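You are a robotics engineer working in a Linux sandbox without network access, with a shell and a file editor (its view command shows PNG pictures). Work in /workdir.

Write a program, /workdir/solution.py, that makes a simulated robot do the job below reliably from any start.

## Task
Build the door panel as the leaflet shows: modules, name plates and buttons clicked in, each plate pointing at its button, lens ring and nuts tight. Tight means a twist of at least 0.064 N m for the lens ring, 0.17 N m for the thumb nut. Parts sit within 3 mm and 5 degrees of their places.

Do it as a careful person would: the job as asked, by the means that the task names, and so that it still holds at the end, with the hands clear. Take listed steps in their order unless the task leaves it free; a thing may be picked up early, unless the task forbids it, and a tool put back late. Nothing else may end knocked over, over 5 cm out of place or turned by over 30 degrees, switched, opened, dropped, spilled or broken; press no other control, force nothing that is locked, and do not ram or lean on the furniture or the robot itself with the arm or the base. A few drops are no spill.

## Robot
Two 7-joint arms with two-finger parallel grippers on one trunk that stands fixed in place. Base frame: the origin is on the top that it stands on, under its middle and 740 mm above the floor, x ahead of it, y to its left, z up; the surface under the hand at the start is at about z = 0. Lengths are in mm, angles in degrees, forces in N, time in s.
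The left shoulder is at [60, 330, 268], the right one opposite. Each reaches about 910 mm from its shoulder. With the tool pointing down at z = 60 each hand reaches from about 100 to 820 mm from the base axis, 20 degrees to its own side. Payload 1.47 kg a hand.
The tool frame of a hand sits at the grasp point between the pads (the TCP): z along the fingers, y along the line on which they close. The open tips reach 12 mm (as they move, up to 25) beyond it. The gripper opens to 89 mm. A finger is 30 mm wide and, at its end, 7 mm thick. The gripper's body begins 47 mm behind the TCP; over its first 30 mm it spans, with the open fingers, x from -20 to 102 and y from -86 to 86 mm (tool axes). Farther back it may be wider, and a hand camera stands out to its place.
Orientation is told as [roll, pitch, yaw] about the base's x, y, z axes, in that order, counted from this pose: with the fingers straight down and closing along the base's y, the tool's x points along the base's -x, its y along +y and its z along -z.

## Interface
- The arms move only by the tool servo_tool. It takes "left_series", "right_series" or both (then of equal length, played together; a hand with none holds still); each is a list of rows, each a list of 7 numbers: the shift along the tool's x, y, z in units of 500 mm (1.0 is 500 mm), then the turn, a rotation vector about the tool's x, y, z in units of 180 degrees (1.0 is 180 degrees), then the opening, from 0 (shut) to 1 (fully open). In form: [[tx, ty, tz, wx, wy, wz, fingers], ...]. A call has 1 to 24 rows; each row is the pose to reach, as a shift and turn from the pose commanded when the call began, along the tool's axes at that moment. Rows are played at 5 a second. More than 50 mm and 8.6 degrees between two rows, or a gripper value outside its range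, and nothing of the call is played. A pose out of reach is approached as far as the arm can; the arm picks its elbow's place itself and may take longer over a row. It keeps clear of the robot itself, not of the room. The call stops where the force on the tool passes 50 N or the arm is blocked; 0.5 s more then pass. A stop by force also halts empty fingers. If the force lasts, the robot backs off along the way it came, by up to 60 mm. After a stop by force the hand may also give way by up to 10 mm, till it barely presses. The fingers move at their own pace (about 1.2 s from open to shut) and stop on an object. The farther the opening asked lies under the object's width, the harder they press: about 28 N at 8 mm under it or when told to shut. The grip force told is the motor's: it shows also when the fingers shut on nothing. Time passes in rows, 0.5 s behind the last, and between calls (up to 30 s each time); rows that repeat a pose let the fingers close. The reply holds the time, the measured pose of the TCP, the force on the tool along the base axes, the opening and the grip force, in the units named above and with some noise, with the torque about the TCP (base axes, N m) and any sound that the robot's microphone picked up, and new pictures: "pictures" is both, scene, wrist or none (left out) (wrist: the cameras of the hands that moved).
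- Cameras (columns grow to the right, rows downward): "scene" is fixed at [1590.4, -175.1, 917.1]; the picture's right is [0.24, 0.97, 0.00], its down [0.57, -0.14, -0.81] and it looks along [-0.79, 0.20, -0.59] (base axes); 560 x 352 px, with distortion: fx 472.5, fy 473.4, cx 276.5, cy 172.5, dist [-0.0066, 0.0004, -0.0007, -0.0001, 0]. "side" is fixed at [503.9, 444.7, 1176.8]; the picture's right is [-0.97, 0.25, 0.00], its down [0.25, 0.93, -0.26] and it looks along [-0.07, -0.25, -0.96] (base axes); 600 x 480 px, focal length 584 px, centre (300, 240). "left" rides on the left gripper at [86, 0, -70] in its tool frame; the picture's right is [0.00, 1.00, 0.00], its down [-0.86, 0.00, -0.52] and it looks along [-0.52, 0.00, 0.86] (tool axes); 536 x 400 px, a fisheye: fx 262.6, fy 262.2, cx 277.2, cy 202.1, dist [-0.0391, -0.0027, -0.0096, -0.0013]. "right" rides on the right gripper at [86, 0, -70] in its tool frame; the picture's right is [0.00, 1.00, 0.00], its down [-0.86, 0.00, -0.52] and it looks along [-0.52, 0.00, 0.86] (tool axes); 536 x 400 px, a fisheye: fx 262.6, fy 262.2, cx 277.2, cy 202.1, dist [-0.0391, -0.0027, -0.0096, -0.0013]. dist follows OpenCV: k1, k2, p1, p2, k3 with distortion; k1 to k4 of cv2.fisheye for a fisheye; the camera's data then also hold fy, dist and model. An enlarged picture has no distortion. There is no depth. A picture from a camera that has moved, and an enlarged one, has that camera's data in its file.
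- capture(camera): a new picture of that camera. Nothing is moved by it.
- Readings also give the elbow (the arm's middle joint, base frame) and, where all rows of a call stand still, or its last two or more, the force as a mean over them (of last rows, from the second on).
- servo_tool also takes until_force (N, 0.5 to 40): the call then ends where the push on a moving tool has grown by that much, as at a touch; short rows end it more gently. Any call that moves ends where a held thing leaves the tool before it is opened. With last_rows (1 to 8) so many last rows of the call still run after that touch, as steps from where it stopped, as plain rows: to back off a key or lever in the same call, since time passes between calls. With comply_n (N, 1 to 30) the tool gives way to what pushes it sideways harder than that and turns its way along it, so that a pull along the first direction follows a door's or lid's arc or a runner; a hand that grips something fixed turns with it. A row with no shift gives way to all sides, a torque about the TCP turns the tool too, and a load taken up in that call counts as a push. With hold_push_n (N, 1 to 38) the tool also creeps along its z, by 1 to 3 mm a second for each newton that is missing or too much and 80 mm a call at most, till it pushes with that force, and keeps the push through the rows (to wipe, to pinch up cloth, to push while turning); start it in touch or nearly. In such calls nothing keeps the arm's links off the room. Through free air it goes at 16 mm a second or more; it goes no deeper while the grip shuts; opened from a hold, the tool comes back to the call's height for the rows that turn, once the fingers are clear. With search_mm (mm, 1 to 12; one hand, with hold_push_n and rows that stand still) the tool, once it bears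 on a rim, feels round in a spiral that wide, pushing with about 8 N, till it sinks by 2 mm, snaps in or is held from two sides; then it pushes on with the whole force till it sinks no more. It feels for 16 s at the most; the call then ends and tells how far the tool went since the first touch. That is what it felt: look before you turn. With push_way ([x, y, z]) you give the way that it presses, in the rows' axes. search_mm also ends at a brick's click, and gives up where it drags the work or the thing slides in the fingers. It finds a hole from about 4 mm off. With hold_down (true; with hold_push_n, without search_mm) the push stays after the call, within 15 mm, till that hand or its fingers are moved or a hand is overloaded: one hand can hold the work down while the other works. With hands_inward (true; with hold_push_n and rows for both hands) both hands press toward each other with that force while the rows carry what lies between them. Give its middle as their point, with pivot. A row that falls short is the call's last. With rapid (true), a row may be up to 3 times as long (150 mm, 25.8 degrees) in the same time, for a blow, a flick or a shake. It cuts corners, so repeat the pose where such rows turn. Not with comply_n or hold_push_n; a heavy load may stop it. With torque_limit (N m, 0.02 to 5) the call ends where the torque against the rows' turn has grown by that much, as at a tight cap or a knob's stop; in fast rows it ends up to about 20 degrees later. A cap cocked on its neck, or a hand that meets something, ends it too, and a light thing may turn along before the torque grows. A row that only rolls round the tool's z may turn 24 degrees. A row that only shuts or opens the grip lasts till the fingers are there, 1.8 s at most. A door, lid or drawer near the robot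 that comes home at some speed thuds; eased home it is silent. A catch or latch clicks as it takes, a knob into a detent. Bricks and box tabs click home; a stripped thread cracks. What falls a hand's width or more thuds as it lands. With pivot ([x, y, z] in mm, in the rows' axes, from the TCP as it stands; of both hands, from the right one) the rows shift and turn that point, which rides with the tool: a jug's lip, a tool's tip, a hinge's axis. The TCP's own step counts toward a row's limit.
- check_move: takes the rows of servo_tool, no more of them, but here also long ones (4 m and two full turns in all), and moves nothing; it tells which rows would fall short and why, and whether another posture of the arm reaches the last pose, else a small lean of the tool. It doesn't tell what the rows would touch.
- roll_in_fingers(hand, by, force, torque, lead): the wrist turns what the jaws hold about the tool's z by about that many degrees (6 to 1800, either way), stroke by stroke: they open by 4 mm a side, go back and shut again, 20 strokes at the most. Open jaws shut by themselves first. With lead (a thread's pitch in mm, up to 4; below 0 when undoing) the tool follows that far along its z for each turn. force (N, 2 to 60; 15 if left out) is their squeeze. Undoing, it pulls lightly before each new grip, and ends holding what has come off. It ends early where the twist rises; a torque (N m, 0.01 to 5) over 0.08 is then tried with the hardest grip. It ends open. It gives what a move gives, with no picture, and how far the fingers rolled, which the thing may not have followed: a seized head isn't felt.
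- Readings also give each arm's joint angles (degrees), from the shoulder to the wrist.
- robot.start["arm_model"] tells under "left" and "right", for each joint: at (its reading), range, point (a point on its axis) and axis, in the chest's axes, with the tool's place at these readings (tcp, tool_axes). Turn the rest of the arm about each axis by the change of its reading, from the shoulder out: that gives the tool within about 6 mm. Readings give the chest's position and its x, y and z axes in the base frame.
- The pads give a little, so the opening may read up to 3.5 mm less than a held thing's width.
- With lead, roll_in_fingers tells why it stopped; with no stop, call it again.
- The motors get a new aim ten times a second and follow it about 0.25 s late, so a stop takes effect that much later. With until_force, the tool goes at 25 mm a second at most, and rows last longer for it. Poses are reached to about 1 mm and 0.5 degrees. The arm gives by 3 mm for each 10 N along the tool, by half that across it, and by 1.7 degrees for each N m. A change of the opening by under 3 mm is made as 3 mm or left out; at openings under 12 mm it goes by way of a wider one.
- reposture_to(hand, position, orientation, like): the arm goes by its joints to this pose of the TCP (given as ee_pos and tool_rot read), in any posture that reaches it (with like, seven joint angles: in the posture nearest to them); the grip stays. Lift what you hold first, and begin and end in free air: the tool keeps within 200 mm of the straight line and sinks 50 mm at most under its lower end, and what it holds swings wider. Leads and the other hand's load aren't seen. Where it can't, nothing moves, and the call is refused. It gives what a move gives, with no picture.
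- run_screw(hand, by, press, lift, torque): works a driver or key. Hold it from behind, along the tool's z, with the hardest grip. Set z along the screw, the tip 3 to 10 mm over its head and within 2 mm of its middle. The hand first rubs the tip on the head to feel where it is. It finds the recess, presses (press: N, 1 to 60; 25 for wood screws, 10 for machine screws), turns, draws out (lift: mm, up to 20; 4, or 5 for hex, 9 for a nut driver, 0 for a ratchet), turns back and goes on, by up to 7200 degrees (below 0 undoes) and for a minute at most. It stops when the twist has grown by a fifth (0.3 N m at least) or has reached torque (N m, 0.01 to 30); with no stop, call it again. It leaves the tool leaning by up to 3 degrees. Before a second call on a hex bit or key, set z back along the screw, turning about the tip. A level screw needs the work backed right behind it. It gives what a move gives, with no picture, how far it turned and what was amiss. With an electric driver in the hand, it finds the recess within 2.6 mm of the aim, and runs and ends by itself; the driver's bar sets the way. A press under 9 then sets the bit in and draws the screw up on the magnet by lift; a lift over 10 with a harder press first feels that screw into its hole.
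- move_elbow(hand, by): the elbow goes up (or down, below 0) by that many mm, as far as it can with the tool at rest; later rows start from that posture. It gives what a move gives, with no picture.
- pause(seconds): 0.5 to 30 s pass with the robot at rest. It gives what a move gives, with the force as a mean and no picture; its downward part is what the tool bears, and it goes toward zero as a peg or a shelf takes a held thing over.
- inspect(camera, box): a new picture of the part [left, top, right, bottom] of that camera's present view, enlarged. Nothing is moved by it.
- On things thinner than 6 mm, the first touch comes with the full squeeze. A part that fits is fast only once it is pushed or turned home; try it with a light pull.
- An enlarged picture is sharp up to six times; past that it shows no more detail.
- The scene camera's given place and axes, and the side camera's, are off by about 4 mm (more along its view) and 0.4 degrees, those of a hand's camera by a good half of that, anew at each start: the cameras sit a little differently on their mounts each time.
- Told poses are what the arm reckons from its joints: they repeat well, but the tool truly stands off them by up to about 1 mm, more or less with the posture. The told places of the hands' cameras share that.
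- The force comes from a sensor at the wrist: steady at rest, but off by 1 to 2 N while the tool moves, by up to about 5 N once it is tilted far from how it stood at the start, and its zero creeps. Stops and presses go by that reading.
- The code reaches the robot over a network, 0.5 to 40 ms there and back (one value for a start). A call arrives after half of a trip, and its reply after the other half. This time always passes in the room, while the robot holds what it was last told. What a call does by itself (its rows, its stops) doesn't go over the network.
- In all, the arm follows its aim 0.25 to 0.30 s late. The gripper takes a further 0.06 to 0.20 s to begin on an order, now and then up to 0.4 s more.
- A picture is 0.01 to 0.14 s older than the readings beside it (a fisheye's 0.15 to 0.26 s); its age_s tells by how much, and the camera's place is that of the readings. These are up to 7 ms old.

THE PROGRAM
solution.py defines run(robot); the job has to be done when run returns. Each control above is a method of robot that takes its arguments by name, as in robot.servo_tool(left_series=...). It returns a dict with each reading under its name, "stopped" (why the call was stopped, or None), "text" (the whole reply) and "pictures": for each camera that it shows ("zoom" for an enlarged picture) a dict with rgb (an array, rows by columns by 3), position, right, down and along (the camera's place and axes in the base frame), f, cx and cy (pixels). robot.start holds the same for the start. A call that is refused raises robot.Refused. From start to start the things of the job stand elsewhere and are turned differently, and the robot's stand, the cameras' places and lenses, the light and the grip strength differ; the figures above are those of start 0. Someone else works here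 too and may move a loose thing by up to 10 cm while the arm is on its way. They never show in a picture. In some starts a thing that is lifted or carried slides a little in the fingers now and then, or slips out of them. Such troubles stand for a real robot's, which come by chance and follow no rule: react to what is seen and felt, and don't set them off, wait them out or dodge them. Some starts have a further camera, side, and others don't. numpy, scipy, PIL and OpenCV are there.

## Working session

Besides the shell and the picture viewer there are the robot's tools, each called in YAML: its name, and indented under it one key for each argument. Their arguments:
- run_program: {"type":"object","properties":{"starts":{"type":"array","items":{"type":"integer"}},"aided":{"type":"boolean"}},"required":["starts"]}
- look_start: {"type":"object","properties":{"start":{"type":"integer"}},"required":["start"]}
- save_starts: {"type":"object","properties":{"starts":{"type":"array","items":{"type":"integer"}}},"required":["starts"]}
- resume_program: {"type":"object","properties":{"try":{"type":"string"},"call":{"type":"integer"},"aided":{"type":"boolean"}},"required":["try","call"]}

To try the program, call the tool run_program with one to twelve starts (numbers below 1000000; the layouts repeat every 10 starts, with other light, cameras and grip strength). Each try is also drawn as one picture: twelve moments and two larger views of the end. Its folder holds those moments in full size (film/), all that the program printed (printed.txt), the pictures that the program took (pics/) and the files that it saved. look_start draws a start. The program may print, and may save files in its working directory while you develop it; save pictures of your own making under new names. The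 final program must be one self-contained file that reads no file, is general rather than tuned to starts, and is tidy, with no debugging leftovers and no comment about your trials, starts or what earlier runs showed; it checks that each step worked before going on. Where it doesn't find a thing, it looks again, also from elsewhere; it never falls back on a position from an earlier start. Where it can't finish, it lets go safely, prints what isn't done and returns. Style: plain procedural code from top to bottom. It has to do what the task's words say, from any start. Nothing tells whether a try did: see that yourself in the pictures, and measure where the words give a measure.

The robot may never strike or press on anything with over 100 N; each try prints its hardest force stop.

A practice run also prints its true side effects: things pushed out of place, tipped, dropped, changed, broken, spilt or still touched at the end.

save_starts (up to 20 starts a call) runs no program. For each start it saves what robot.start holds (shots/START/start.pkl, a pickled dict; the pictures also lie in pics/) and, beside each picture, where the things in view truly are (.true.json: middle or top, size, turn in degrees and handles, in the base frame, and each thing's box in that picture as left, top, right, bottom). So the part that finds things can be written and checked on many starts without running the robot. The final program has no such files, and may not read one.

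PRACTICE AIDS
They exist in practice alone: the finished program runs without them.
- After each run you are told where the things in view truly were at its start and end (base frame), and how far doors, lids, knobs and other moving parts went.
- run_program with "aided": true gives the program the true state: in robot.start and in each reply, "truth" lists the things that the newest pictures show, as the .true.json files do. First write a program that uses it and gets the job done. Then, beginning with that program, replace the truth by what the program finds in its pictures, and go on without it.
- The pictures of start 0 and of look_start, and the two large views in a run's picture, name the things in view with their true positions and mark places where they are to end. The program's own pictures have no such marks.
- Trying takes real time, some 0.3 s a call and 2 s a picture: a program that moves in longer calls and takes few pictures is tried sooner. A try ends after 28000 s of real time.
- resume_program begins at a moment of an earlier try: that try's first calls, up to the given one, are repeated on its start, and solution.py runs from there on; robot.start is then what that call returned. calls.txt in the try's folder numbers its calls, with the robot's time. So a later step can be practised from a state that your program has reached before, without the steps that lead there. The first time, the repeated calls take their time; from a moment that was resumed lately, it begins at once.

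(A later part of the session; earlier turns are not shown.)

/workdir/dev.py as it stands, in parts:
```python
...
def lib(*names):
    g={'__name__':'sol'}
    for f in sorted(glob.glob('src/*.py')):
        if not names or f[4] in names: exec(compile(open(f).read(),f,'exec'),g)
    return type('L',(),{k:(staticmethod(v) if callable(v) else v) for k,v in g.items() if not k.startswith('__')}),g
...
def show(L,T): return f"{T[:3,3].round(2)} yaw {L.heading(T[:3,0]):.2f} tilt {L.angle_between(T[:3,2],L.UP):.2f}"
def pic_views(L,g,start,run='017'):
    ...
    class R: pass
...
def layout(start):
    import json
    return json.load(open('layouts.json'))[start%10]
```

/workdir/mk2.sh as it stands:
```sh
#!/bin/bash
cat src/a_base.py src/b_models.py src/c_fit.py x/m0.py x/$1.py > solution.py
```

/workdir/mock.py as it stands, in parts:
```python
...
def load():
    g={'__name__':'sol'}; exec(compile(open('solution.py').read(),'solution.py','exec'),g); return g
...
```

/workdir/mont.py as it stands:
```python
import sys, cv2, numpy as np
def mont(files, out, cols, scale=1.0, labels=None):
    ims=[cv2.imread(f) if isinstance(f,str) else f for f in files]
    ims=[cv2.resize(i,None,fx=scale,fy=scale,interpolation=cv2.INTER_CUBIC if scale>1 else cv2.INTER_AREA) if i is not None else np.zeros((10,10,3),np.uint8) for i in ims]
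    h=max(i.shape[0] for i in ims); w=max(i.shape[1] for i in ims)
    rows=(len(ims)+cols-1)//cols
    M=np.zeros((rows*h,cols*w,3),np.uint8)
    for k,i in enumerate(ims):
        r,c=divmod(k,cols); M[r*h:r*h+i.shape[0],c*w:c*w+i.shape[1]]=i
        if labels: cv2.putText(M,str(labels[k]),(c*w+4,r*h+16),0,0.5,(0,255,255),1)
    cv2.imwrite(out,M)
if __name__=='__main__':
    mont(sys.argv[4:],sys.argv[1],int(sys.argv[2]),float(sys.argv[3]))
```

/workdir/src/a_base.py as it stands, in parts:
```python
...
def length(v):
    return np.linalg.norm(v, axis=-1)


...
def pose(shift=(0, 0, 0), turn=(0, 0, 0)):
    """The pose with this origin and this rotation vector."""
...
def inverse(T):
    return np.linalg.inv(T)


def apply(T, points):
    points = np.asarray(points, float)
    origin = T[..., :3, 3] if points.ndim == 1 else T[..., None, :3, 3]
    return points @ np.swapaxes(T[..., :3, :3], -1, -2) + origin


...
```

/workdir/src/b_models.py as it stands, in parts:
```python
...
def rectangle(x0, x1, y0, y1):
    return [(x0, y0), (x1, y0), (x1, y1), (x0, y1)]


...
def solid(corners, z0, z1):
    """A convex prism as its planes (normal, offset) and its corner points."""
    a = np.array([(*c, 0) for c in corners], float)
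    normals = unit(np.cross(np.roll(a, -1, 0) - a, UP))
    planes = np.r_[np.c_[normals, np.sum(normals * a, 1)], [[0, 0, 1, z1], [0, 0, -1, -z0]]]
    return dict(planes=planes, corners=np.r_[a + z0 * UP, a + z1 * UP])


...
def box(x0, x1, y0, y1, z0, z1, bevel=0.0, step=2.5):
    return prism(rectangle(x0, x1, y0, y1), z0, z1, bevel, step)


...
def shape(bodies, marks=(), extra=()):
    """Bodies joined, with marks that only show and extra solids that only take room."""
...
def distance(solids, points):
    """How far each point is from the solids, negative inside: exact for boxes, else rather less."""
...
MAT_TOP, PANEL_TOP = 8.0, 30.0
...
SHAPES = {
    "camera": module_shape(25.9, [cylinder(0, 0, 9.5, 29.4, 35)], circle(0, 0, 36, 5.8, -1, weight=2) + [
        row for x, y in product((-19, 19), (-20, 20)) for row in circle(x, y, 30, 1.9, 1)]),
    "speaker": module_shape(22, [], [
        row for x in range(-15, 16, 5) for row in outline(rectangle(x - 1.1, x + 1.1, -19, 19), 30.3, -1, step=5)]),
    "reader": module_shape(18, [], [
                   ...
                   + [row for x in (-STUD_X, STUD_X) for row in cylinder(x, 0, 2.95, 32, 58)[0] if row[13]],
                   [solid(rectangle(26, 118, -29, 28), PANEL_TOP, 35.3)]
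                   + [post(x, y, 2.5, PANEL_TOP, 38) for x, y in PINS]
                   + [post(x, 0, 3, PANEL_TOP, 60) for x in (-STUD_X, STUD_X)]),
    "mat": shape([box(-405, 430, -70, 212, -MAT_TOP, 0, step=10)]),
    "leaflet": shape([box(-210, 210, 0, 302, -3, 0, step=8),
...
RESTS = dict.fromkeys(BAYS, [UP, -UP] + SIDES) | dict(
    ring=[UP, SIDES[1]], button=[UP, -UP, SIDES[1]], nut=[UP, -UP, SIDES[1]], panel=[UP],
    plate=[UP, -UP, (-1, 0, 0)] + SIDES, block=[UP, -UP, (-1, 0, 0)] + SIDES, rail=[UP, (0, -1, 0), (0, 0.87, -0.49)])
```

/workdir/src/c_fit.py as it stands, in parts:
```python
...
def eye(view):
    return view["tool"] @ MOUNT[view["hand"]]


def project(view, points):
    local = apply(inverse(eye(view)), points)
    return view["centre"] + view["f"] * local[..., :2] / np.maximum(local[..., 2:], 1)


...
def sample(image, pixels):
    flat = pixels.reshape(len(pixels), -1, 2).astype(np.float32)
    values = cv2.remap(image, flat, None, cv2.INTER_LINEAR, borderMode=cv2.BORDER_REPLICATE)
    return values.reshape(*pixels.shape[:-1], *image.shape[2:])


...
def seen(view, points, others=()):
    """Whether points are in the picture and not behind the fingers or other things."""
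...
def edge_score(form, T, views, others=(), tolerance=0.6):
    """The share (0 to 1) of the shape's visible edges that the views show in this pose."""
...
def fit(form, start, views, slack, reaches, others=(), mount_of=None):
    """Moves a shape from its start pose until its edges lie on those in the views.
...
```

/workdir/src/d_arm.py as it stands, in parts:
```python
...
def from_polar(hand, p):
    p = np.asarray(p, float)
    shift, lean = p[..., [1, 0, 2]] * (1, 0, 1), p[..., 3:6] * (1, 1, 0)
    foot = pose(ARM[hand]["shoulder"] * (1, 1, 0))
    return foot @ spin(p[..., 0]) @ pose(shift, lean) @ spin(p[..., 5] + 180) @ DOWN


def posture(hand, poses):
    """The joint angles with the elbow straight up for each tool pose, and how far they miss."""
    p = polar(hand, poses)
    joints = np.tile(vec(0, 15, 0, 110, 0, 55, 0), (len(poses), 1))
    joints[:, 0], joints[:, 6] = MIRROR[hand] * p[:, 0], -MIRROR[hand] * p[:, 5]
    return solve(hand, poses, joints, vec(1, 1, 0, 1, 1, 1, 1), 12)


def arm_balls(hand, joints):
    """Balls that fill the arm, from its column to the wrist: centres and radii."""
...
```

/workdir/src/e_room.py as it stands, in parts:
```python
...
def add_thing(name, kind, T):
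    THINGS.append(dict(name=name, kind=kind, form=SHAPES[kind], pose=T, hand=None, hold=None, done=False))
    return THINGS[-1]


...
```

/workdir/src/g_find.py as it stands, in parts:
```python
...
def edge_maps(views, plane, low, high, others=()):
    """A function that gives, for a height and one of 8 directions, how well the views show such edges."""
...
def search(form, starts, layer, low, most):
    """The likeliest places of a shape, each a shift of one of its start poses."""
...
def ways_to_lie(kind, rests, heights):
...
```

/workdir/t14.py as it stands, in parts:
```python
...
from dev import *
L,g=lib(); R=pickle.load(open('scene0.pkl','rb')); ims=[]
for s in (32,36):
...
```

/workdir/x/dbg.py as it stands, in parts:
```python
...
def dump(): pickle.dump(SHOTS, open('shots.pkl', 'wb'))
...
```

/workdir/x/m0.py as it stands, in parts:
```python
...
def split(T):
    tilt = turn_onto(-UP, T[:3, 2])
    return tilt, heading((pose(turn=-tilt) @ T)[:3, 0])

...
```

View /workdir/v/m.png

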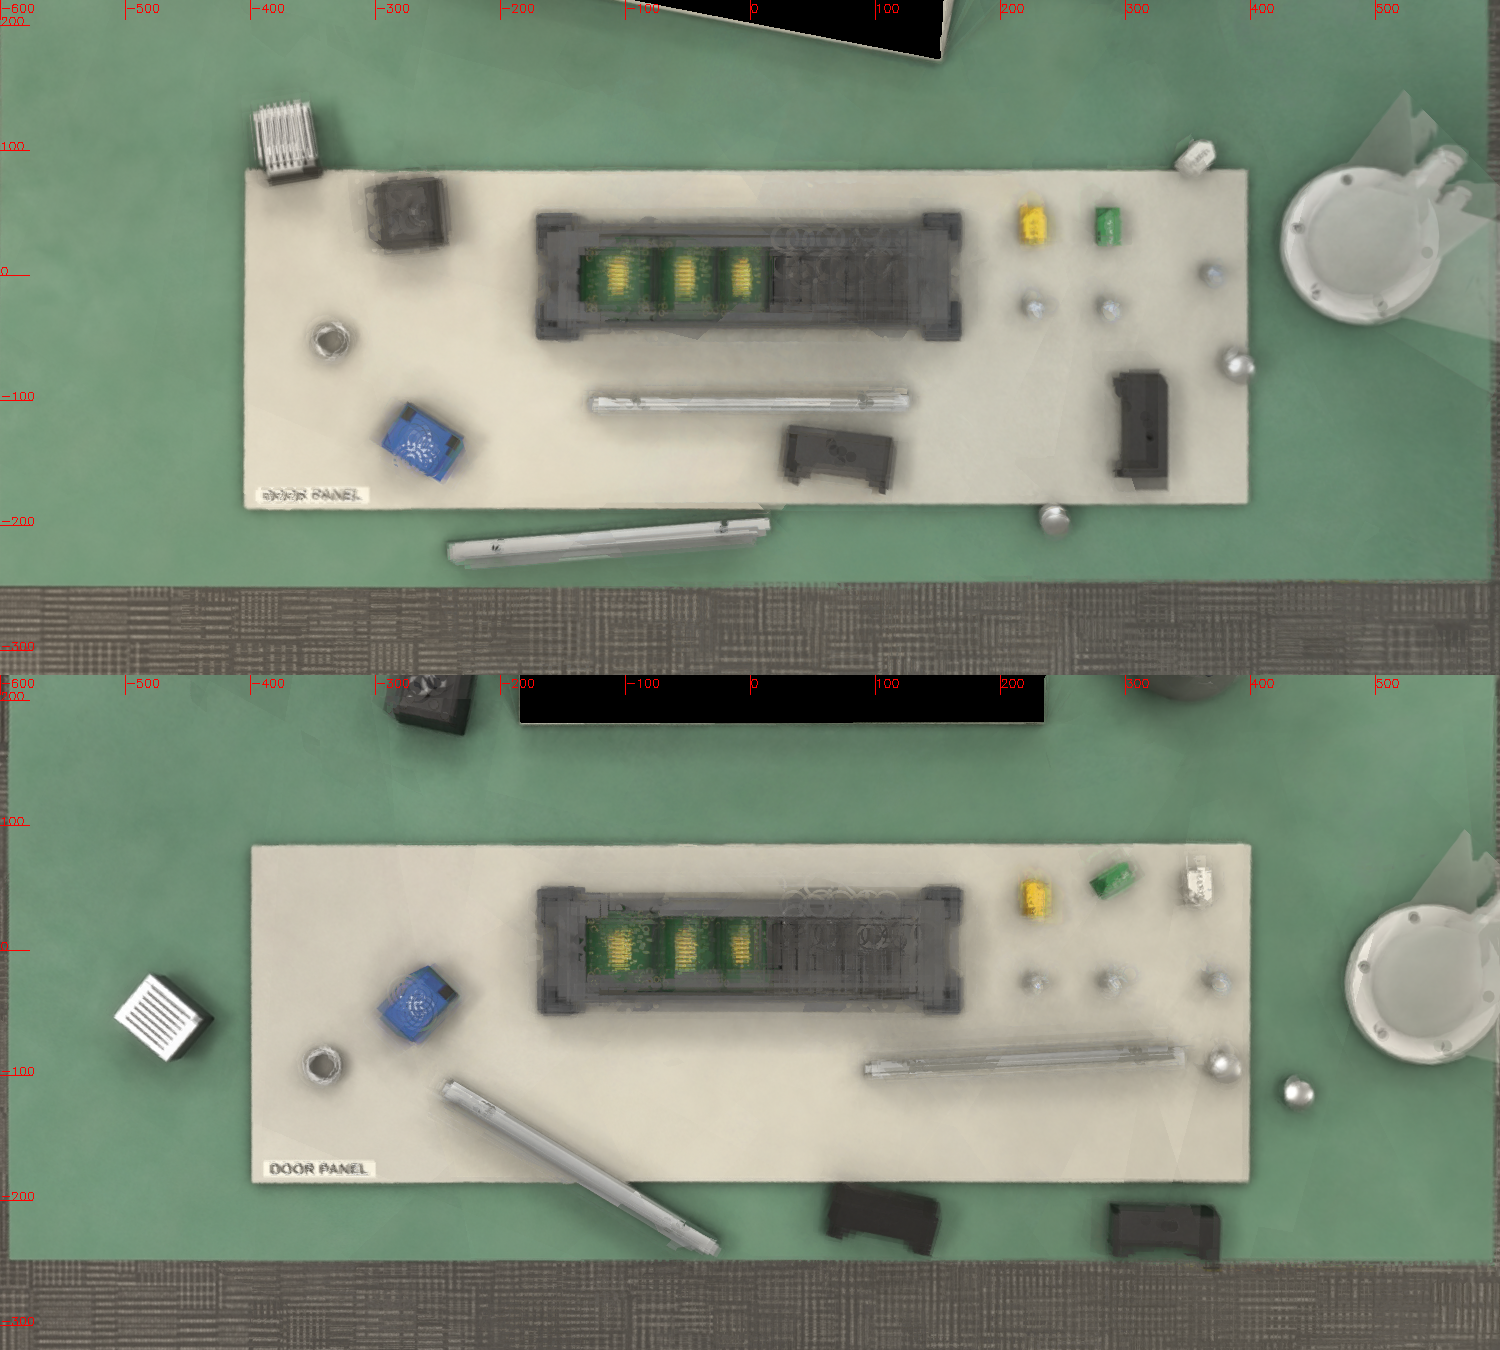

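```bash
cd /workdir && python3 - <<'E'
s=open('src/b_models.py').read()
s=s.replace("box(-405, 430, -70, 212, -MAT_TOP, 0, step=10)","box(-400, 400, -185, 85, -MAT_TOP, 0, step=10)")
s=s.replace("""                   [solid(rectangle(26, 118, -29, 28), PANEL_TOP, 35.3)]
""","""                   [solid(rectangle(26, 118, -29, 28), PANEL_TOP, 35.3)]
                   + [solid(rectangle(x - 19, x + 19, -51, 51), 0, 16) for x in (-151, 151)]
""")
open('src/b_models.py','w').write(s)
E
cat > t15.py <<'E'
import sys,time
from dev import *
L,g=lib(); R=pickle.load(open('scene0.pkl','rb')); OUT={}
KIND={'side':'rail','end':'block','camera':'camera','speaker':'speaker','reader':'reader','lens':'ring','white':'plate','yellow':'plate','green':'plate','call':'button','thumb':'nut'}
COUNTS=dict(rail=2,block=2,camera=1,speaker=1,reader=1,ring=1,plate=3,nut=2,button=3)
for s in map(int,sys.argv[1:]):
    V=pic_views(L,g,s); T,P=R[s]; lf=L.add_thing('leaflet','leaflet',T); t=time.time()
    for h in L.HANDS*1:
        Q=L.fit(L.SHAPES['panel'],P,[v for v in V if v['hand']==h],(3,3,.1,.05,.05,1),(4,3,2,1.5,1,1),[lf],h)
    P=L.fit(L.SHAPES['panel'],P,V,(3,3,.1,.05,.05,1),(2,1.5,1,1),[lf])
    for h in L.HANDS*1:
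        Q=L.fit(L.SHAPES['panel'],P,[v for v in V if v['hand']==h],(.1,.1,.1,.05,.05,.05),(2,1.5,1,1),[lf],h)
    pn=L.add_thing('panel','panel',P); print('==',s,show(L,P),round(L.edge_score(L.SHAPES['panel'],P,V,[lf],.8),2),round(time.time()-t,1))
    plane=P@L.pose((0,0,-8)); low,high=(-620,-270),(620,330)
    layer=L.edge_maps(V,plane,low,high,[lf,pn]); tr=layout(s); C=[]
    for kind,n in COUNTS.items():
        F=L.SHAPES[kind]; t=time.time()
        c=L.search(F,L.ways_to_lie(kind,L.RESTS[kind],(0,8)),layer,low,n+8); t1=time.time()-t; row=[]
        for T,sc in c:
            T=plane@T; m=L.apply(T,F['middle'])
            vs=sorted([v for v in V if L.seen(v,m[None],[lf,pn])[0]],key=lambda v:L.length(L.eye(v)[:3,3]-m))[:6]
            T=L.fit(F,T,vs,(3,3,3,8,8,8),(3,2,1.5,1.2,1),[lf,pn]); e=L.edge_score(F,T,vs,[lf,pn],.9); m=L.apply(T,F['middle'])
            near=min(tr,key=lambda x:L.length(m-x['centre'])); d=L.length(m-near['centre']); nk=KIND[near['name'].split()[0]]
            row.append(f"{'*' if nk==kind and d<8 else ''}{nk[:3] if d<40 else '-'}{d:.0f}:{sc:.2f}/{e:.2f}" if d<40 else f"-:{sc:.2f}/{e:.2f}"); C.append((kind,T,sc,e))
        print(kind,f"{t1:.0f}+{time.time()-t-t1:.0f}s",' '.join(row[:n+5]))
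    pickle.dump((C,dict(L.MOUNT),P),open(f'cand{s}.pkl','wb'))
E
python3 t15.py 31 > o1.txt & python3 t15.py 32 > o2.txt; wait; cat o1.txt o2.txt
```

```text
== 31 [4.2449e+02 8.0000e-02 7.9800e+00] yaw 134.25 tilt 0.01 0.51 0.8
rail 10+1s rai20:0.43/0.30 rai25:0.43/0.30 rai21:0.42/0.42 -:0.42/0.33 -:0.42/0.34 rai22:0.41/0.29 rai23:0.40/0.41
block 6+0s *blo1:0.41/0.58 -:0.34/0.25 -:0.30/0.23 rai18:0.29/0.18 -:0.29/0.00 -:0.29/0.19 *blo1:0.28/0.48
camera 4+0s *cam2:0.49/0.71 spe4:0.41/0.54 rea9:0.34/0.47 -:0.33/0.00 -:0.32/0.00 -:0.31/0.22
speaker 1+0s *spe1:0.59/0.70 rea4:0.40/0.48 cam7:0.38/0.43 -:0.35/0.00 blo16:0.35/0.27 blo15:0.33/0.28
reader 1+0s *rea2:0.53/0.72 spe5:0.49/0.61 blo15:0.40/0.35 cam9:0.38/0.43 blo17:0.38/0.32 -:0.35/0.00
ring 0+0s *rin2:0.52/0.75 spe16:0.36/0.40 blo27:0.34/0.22 -:0.34/0.43 spe17:0.34/0.39 but10:0.34/0.26
plate 1+1s *pla1:0.51/0.55 *pla2:0.45/0.57 -:0.35/0.34 *pla1:0.34/0.32 -:0.33/0.34 -:0.32/0.39 -:0.32/0.44 -:0.32/0.29
nut 0+1s rin2:0.51/0.54 *nut1:0.39/0.46 pla7:0.35/0.33 but8:0.34/0.33 pla6:0.32/0.27 but1:0.31/0.37 -:0.31/0.36
button 0+1s *but2:0.47/0.48 *but2:0.43/0.45 nut11:0.41/0.45 *but1:0.37/0.48 rin2:0.34/0.40 pla8:0.33/0.45 -:0.32/0.32 -:0.31/0.31
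== 32 [423.13   2.46   7.95] yaw 134.90 tilt 0.01 0.61 0.8
rail 10+1s rai14:0.54/0.56 rai23:0.51/0.53 rai20:0.50/0.54 rai35:0.47/0.50 -:0.47/0.48 *rai1:0.46/0.72 rai14:0.46/0.43
block 6+0s *blo2:0.42/0.55 -:0.39/0.22 blo9:0.39/0.50 -:0.34/0.25 -:0.32/0.00 -:0.32/0.23 -:0.31/0.00
camera 4+0s *cam2:0.51/0.74 spe5:0.45/0.50 rea9:0.41/0.42 -:0.35/0.00 -:0.34/0.26 -:0.32/0.00
speaker 1+0s *spe2:0.50/0.74 rea5:0.46/0.47 cam5:0.37/0.49 blo16:0.37/0.26 -:0.36/0.00 -:0.36/0.33
reader 1+0s *rea2:0.54/0.71 blo17:0.40/0.32 spe7:0.39/0.47 blo16:0.38/0.35 -:0.36/0.00 cam9:0.36/0.42
ring 0+0s *rin2:0.53/0.78 spe17:0.39/0.38 spe4:0.38/0.48 spe16:0.38/0.48 -:0.37/0.19 -:0.37/0.27
plate 1+1s *pla2:0.51/0.50 *pla2:0.44/0.56 -:0.36/0.46 -:0.36/0.45 -:0.34/0.46 rai21:0.34/0.24 rai37:0.34/0.27 rai10:0.33/0.37
nut 0+1s rin6:0.52/0.47 *nut2:0.47/0.59 *nut2:0.40/0.47 -:0.35/0.28 pla8:0.34/0.34 but8:0.33/0.29 but2:0.33/0.31
button 0+0s *but1:0.48/0.44 nut10:0.46/0.45 *but2:0.46/0.47 *but0:0.40/0.44 -:0.34/0.32 rin4:0.34/0.44 -:0.31/0.32 -:0.30/0.19
```

```bash
cd /workdir && cat > t16.py <<'E'
import sys,time
from dev import *
from scipy import ndimage
L,g=lib(); R=pickle.load(open('scene0.pkl','rb')); ims=[]
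for s in map(int,sys.argv[1:]):
    V=pic_views(L,g,s); T,P=R[s]; lf=L.add_thing('leaflet','leaflet',T); pn=L.add_thing('panel','panel',P); t=time.time()
    plane=P@L.pose((0,0,-8)); low,high=(-620,-270),(620,330); others=[x for x in L.THINGS if x['kind']!='table']
    layer=L.edge_maps(V,plane,low,high,others)
    busy=np.max([np.hypot(layer(k,0).astype(float),layer(k,2)) for k in (2,4,6)],0)/120; t1=time.time()-t
    # colour
    xs,ys=(np.arange(a,b,1.5) for a,b in zip(low,high)); G=np.stack([*np.meshgrid(xs,ys),np.zeros((len(ys),len(xs)))],-1)
    d=np.maximum(np.abs(G[...,0])-400,np.abs(G[...,1]+50)-135); G[...,2]=8*(d<0); pts=L.apply(plane,G); A=[]
    for v in V:
        c=pts[::4,::4]; m=L.seen(v,c.reshape(-1,3),others).reshape(c.shape[:2]); m=np.kron(ndimage.binary_erosion(m,iterations=2,border_value=1),np.ones((4,4),bool))[:len(ys),:len(xs)]
        m&=(G[...,1]>-243)&(np.abs(G[...,0])<592)&(np.abs(d)>4)
        a=np.log(cv2.GaussianBlur(L.sample(v['rgb'],L.project(v,pts)).astype(np.float32),(0,0),1)+8)
        a=np.dstack([a.mean(2)*150,(a[...,0]-a[...,1])*500,(a[...,1]-a[...,2])*500])
        for r in (m&(d<0),m&(d>0)):
            if r.any(): a[r]-=np.median(a[r],0)
        a[~m]=0; a=np.clip(a+128,0,255).astype(np.uint8)
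        bg=cv2.resize(cv2.medianBlur(a[::3,::3].copy(),25),a.shape[1::-1])
        f=np.linalg.norm(a.astype(np.float32)-bg,axis=2); f[~m]=np.nan; A.append(f)
    f=np.nan_to_num(np.nanmedian(A,0))
    print(s,t1,time.time()-t)
    ims+=[cv2.cvtColor(np.clip(x,0,255).astype(np.uint8)[::-1],8) for x in (busy*400,f*4)]
mont(ims,'v/m.png',2,1)
E
python3 t16.py 31 32 30 36 2>&1 | grep -v -i -e warn -e nanm
```

```text
31 1.209949016571045 2.6889514923095703
32 1.1541881561279297 2.528193950653076
30 1.2229478359222412 2.530956268310547
36 1.13108491897583 2.5478336811065674
```

View /workdir/v/m.png

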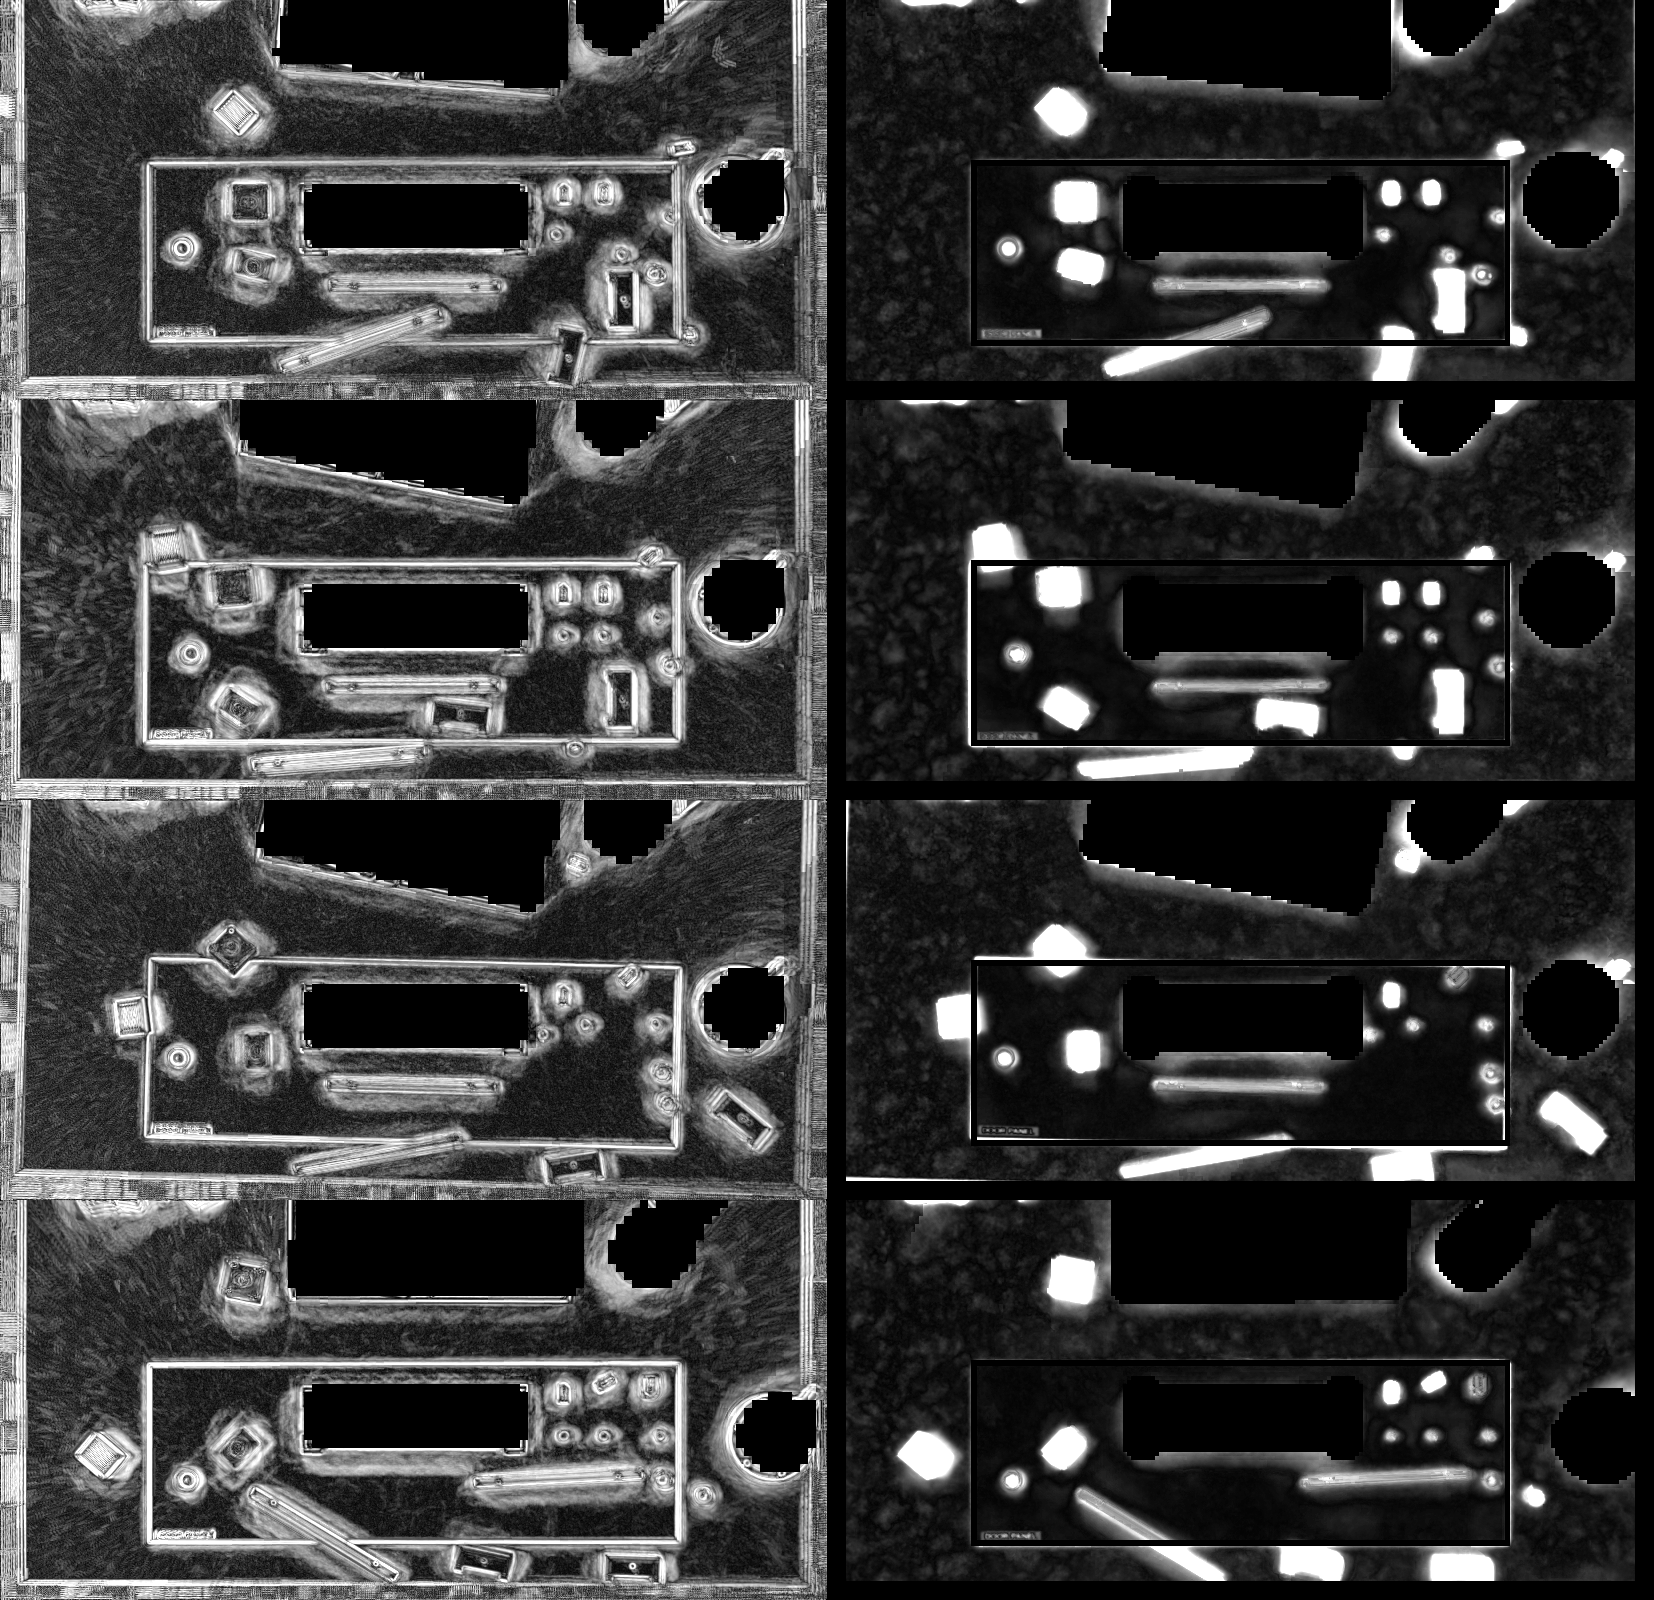

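```bash
cd /workdir && grep -l leant runs/*/printed.txt; grep -h leant runs/01[4-6]*/printed.txt | cut -c1-420 | head; cat x/e12.py | head -30; cat > t17.py <<'E'
from dev import *
L,g=lib(); R=pickle.load(open('scene0.pkl','rb'))
np.set_printoptions(linewidth=200,suppress=True)
for s in range(30,40):
    S=pickle.load(open(f'shots/{s%10}/start.pkl','rb'))
    class Rb: start=S
    g['begin'](Rb); T=R[s][0]
    for r,z in ((330,420),(620,60)):
        B=np.arange(-50,61,10); J,m=L.posture('right',L.from_polar('right',[(b,r,z,0,0,0) for b in B])); balls,rad=L.arm_balls('right',J)
        d=L.distance(L.SHAPES['leaflet']['solids'],L.apply(L.inverse(T),balls[:,4:]))-rad[4:]
        print(s,r,d.min(1).round().astype(int),d.argmin(1)//4+1)
E
python3 t17.py
```

```text
runs/016_start9/printed.txt
parked t=10.4 real=8 p=[440.3, -507.9, 379.6] rpy=[0.1, 0.0, 154.9] F=[0.0, -0.1, 0.1] T=[0.02, 0.0, 0.0] gap=88.7 q=[-23.8, -10.5, -1.1, 103.3, -0.3, 87.2, 0.3] the right upper arm leant on something, up to 4 N

def run(robot):
    begin(robot)
    for h in HANDS:
        st(h, "start"); glide(h, lifted(tool(h), 400 - tool(h)[2, 3]))
    h = "left"
    for k in HANDS: reposture(k, from_polar(k, PARKED[k])); st(k, "parked")
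    go(h, from_polar(h, (-45, 330, 300, 0, 0, 0))); st(h, "over"); elbow_up(h); st(h, "elbow_up")
    # probes
    for az, r, z in ((-88, 120, 32), (-93, 173, 32), (-100, 199, 35), (-86, 325, 32), (-83, 348, 32), (-88, 258, 32), (-10, 135, 35), (0, 170, 35), (-35, 165, 35)):
        for lx, ly in ((0, 0), (0, 15), (0, 30), (0, 45), (0, 60), (30, 0), (-30, 0), (30, 30), (-30, 30), (50, 0), (-50, 0)):
            for f in (0, 90, -90, 160):
                p = vec(az, r, z, lx, ly, f); T = from_polar(h, p)
                q, m = posture(h, T[None]); e = arm_ease(h, q, m)[0]; c = clearance(hand_shape(18, 28), T[None], [t for t in THINGS if t["kind"] != "table"], 60)[0]
                if e < -8 or c < -3 or (min(e, c) > 22): continue
                a = polar(h, tool(h)); up = p + (0, 60, 120, 0, 0, 0)
                W = swing(h, [a, up, p], 1); some = np.unique(np.linspace(0, len(W) - 1, 24).round().astype(int))
                OPENING[h] = 28
                t = order("check_move", **series(h, W[some]))["text"]
                print(p, "ease %.0f clear %.0f" % (e, c), q[0].round(), "OK" if "every row is in reach" in t else t[:330].replace("\n", " "))
    st(h, "probed")
    # pictures of the right gripper
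    for gapw in (28, 64):
        go("right", pose((430, -60, 330)) @ spin(180) @ DOWN, gapw)
        for turn in (0, 90):
            glide("right", pose((430, -60, 330)) @ spin(180 + turn) @ DOWN)
            T = pose((430, 190, 300), (-90, 0, 0)) @ spin(90) @ DOWN
            if length(tool(h)[:3, 3] - T[:3, 3]) > 5: go(h, T, 88)
            photo(h, apply(tool("right"), [(0, 0, -50)]), 120); SHOTS[-1]["other"] = (tool("right"), gap("right"))
    dump()
30 330 [20 23 27 32 40 48 58 69 80 83 78 74] [1 1 1 1 1 1 1 1 1 1 1 1]
30 620 [20 23 24 25 28 33 40 48 54 62 68 74] [1 1 2 2 2 2 2 2 2 2 2 1]
31 330 [15 17 20 25 31 39 49 59 70 80 75 71] [1 1 1 1 1 1 1 1 1 1 1 1]
31 620 [15 17 20 24 26 30 36 43 52 59 66 71] [1 1 1 2 2 2 2 2 2 2 2 1]
32 330 [19 22 26 32 39 48 58 68 80 81 77 73] [1 1 1 1 1 1 1 1 1 1 1 1]
32 620 [19 22 23 24 27 33 40 48 54 62 68 73] [1 1 2 2 2 2 2 2 2 2 2 1]
33 330 [-5 -5 -3  1  7 14 22 32 43 54 58 54] [1 1 1 1 1 1 1 1 1 1 1 1]
33 620 [-5 -5 -3  1  6  8 13 19 27 36 43 51] [1 1 1 1 2 2 2 2 2 2 2 2]
34 330 [-1 -1  1  5 10 17 26 36 46 57 62 57] [1 1 1 1 1 1 1 1 1 1 1 1]
34 620 [-1 -1  1  5  9 11 16 22 30 40 46 54] [1 1 1 1 2 2 2 2 2 2 2 2]
35 330 [194 197 201 207 215 224 233 243 245 241 238 235] [1 1 1 1 1 1 1 1 1 1 1 1]
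35 620 [194 197 201 178  96  28 -39 -34  19  61 110 147] [1 1 1 8 8 8 8 8 8 7 7 6]
36 330 [-14 -14 -12  -8  -3   4  13  23  34  45  48  44] [1 1 1 1 1 1 1 1 1 1 1 1]
36 620 [-14 -14 -12  -9  -5  -3   1   7  15  25  32  40] [1 1 1 1 2 2 2 2 2 2 2 2]
37 330 [12 15 20 27 36 45 56 67 74 69 65 61] [1 1 1 1 1 1 1 1 1 1 1 1]
37 620 [12 13 14 16 21 27 36 43 49 58 64 61] [1 2 2 2 2 2 2 2 2 2 2 1]
38 330 [204 209 215 222 230 238 244 241 238 235 233 231] [1 1 1 1 1 1 1 1 1 1 1 1]
38 620 [204 209 197 152 123 123 128 122 100  66  56  68] [1 1 7 7 6 6 6 6 7 7 7 7]
39 330 [-12 -10  -7  -2   5  14  23  34  45  52  48  43] [1 1 1 1 1 1 1 1 1 1 1 1]
39 620 [-12 -10  -7  -2   1   5  10  17  26  35  42  43] [1 1 1 1 2 2 2 2 2 2 2 1]
```

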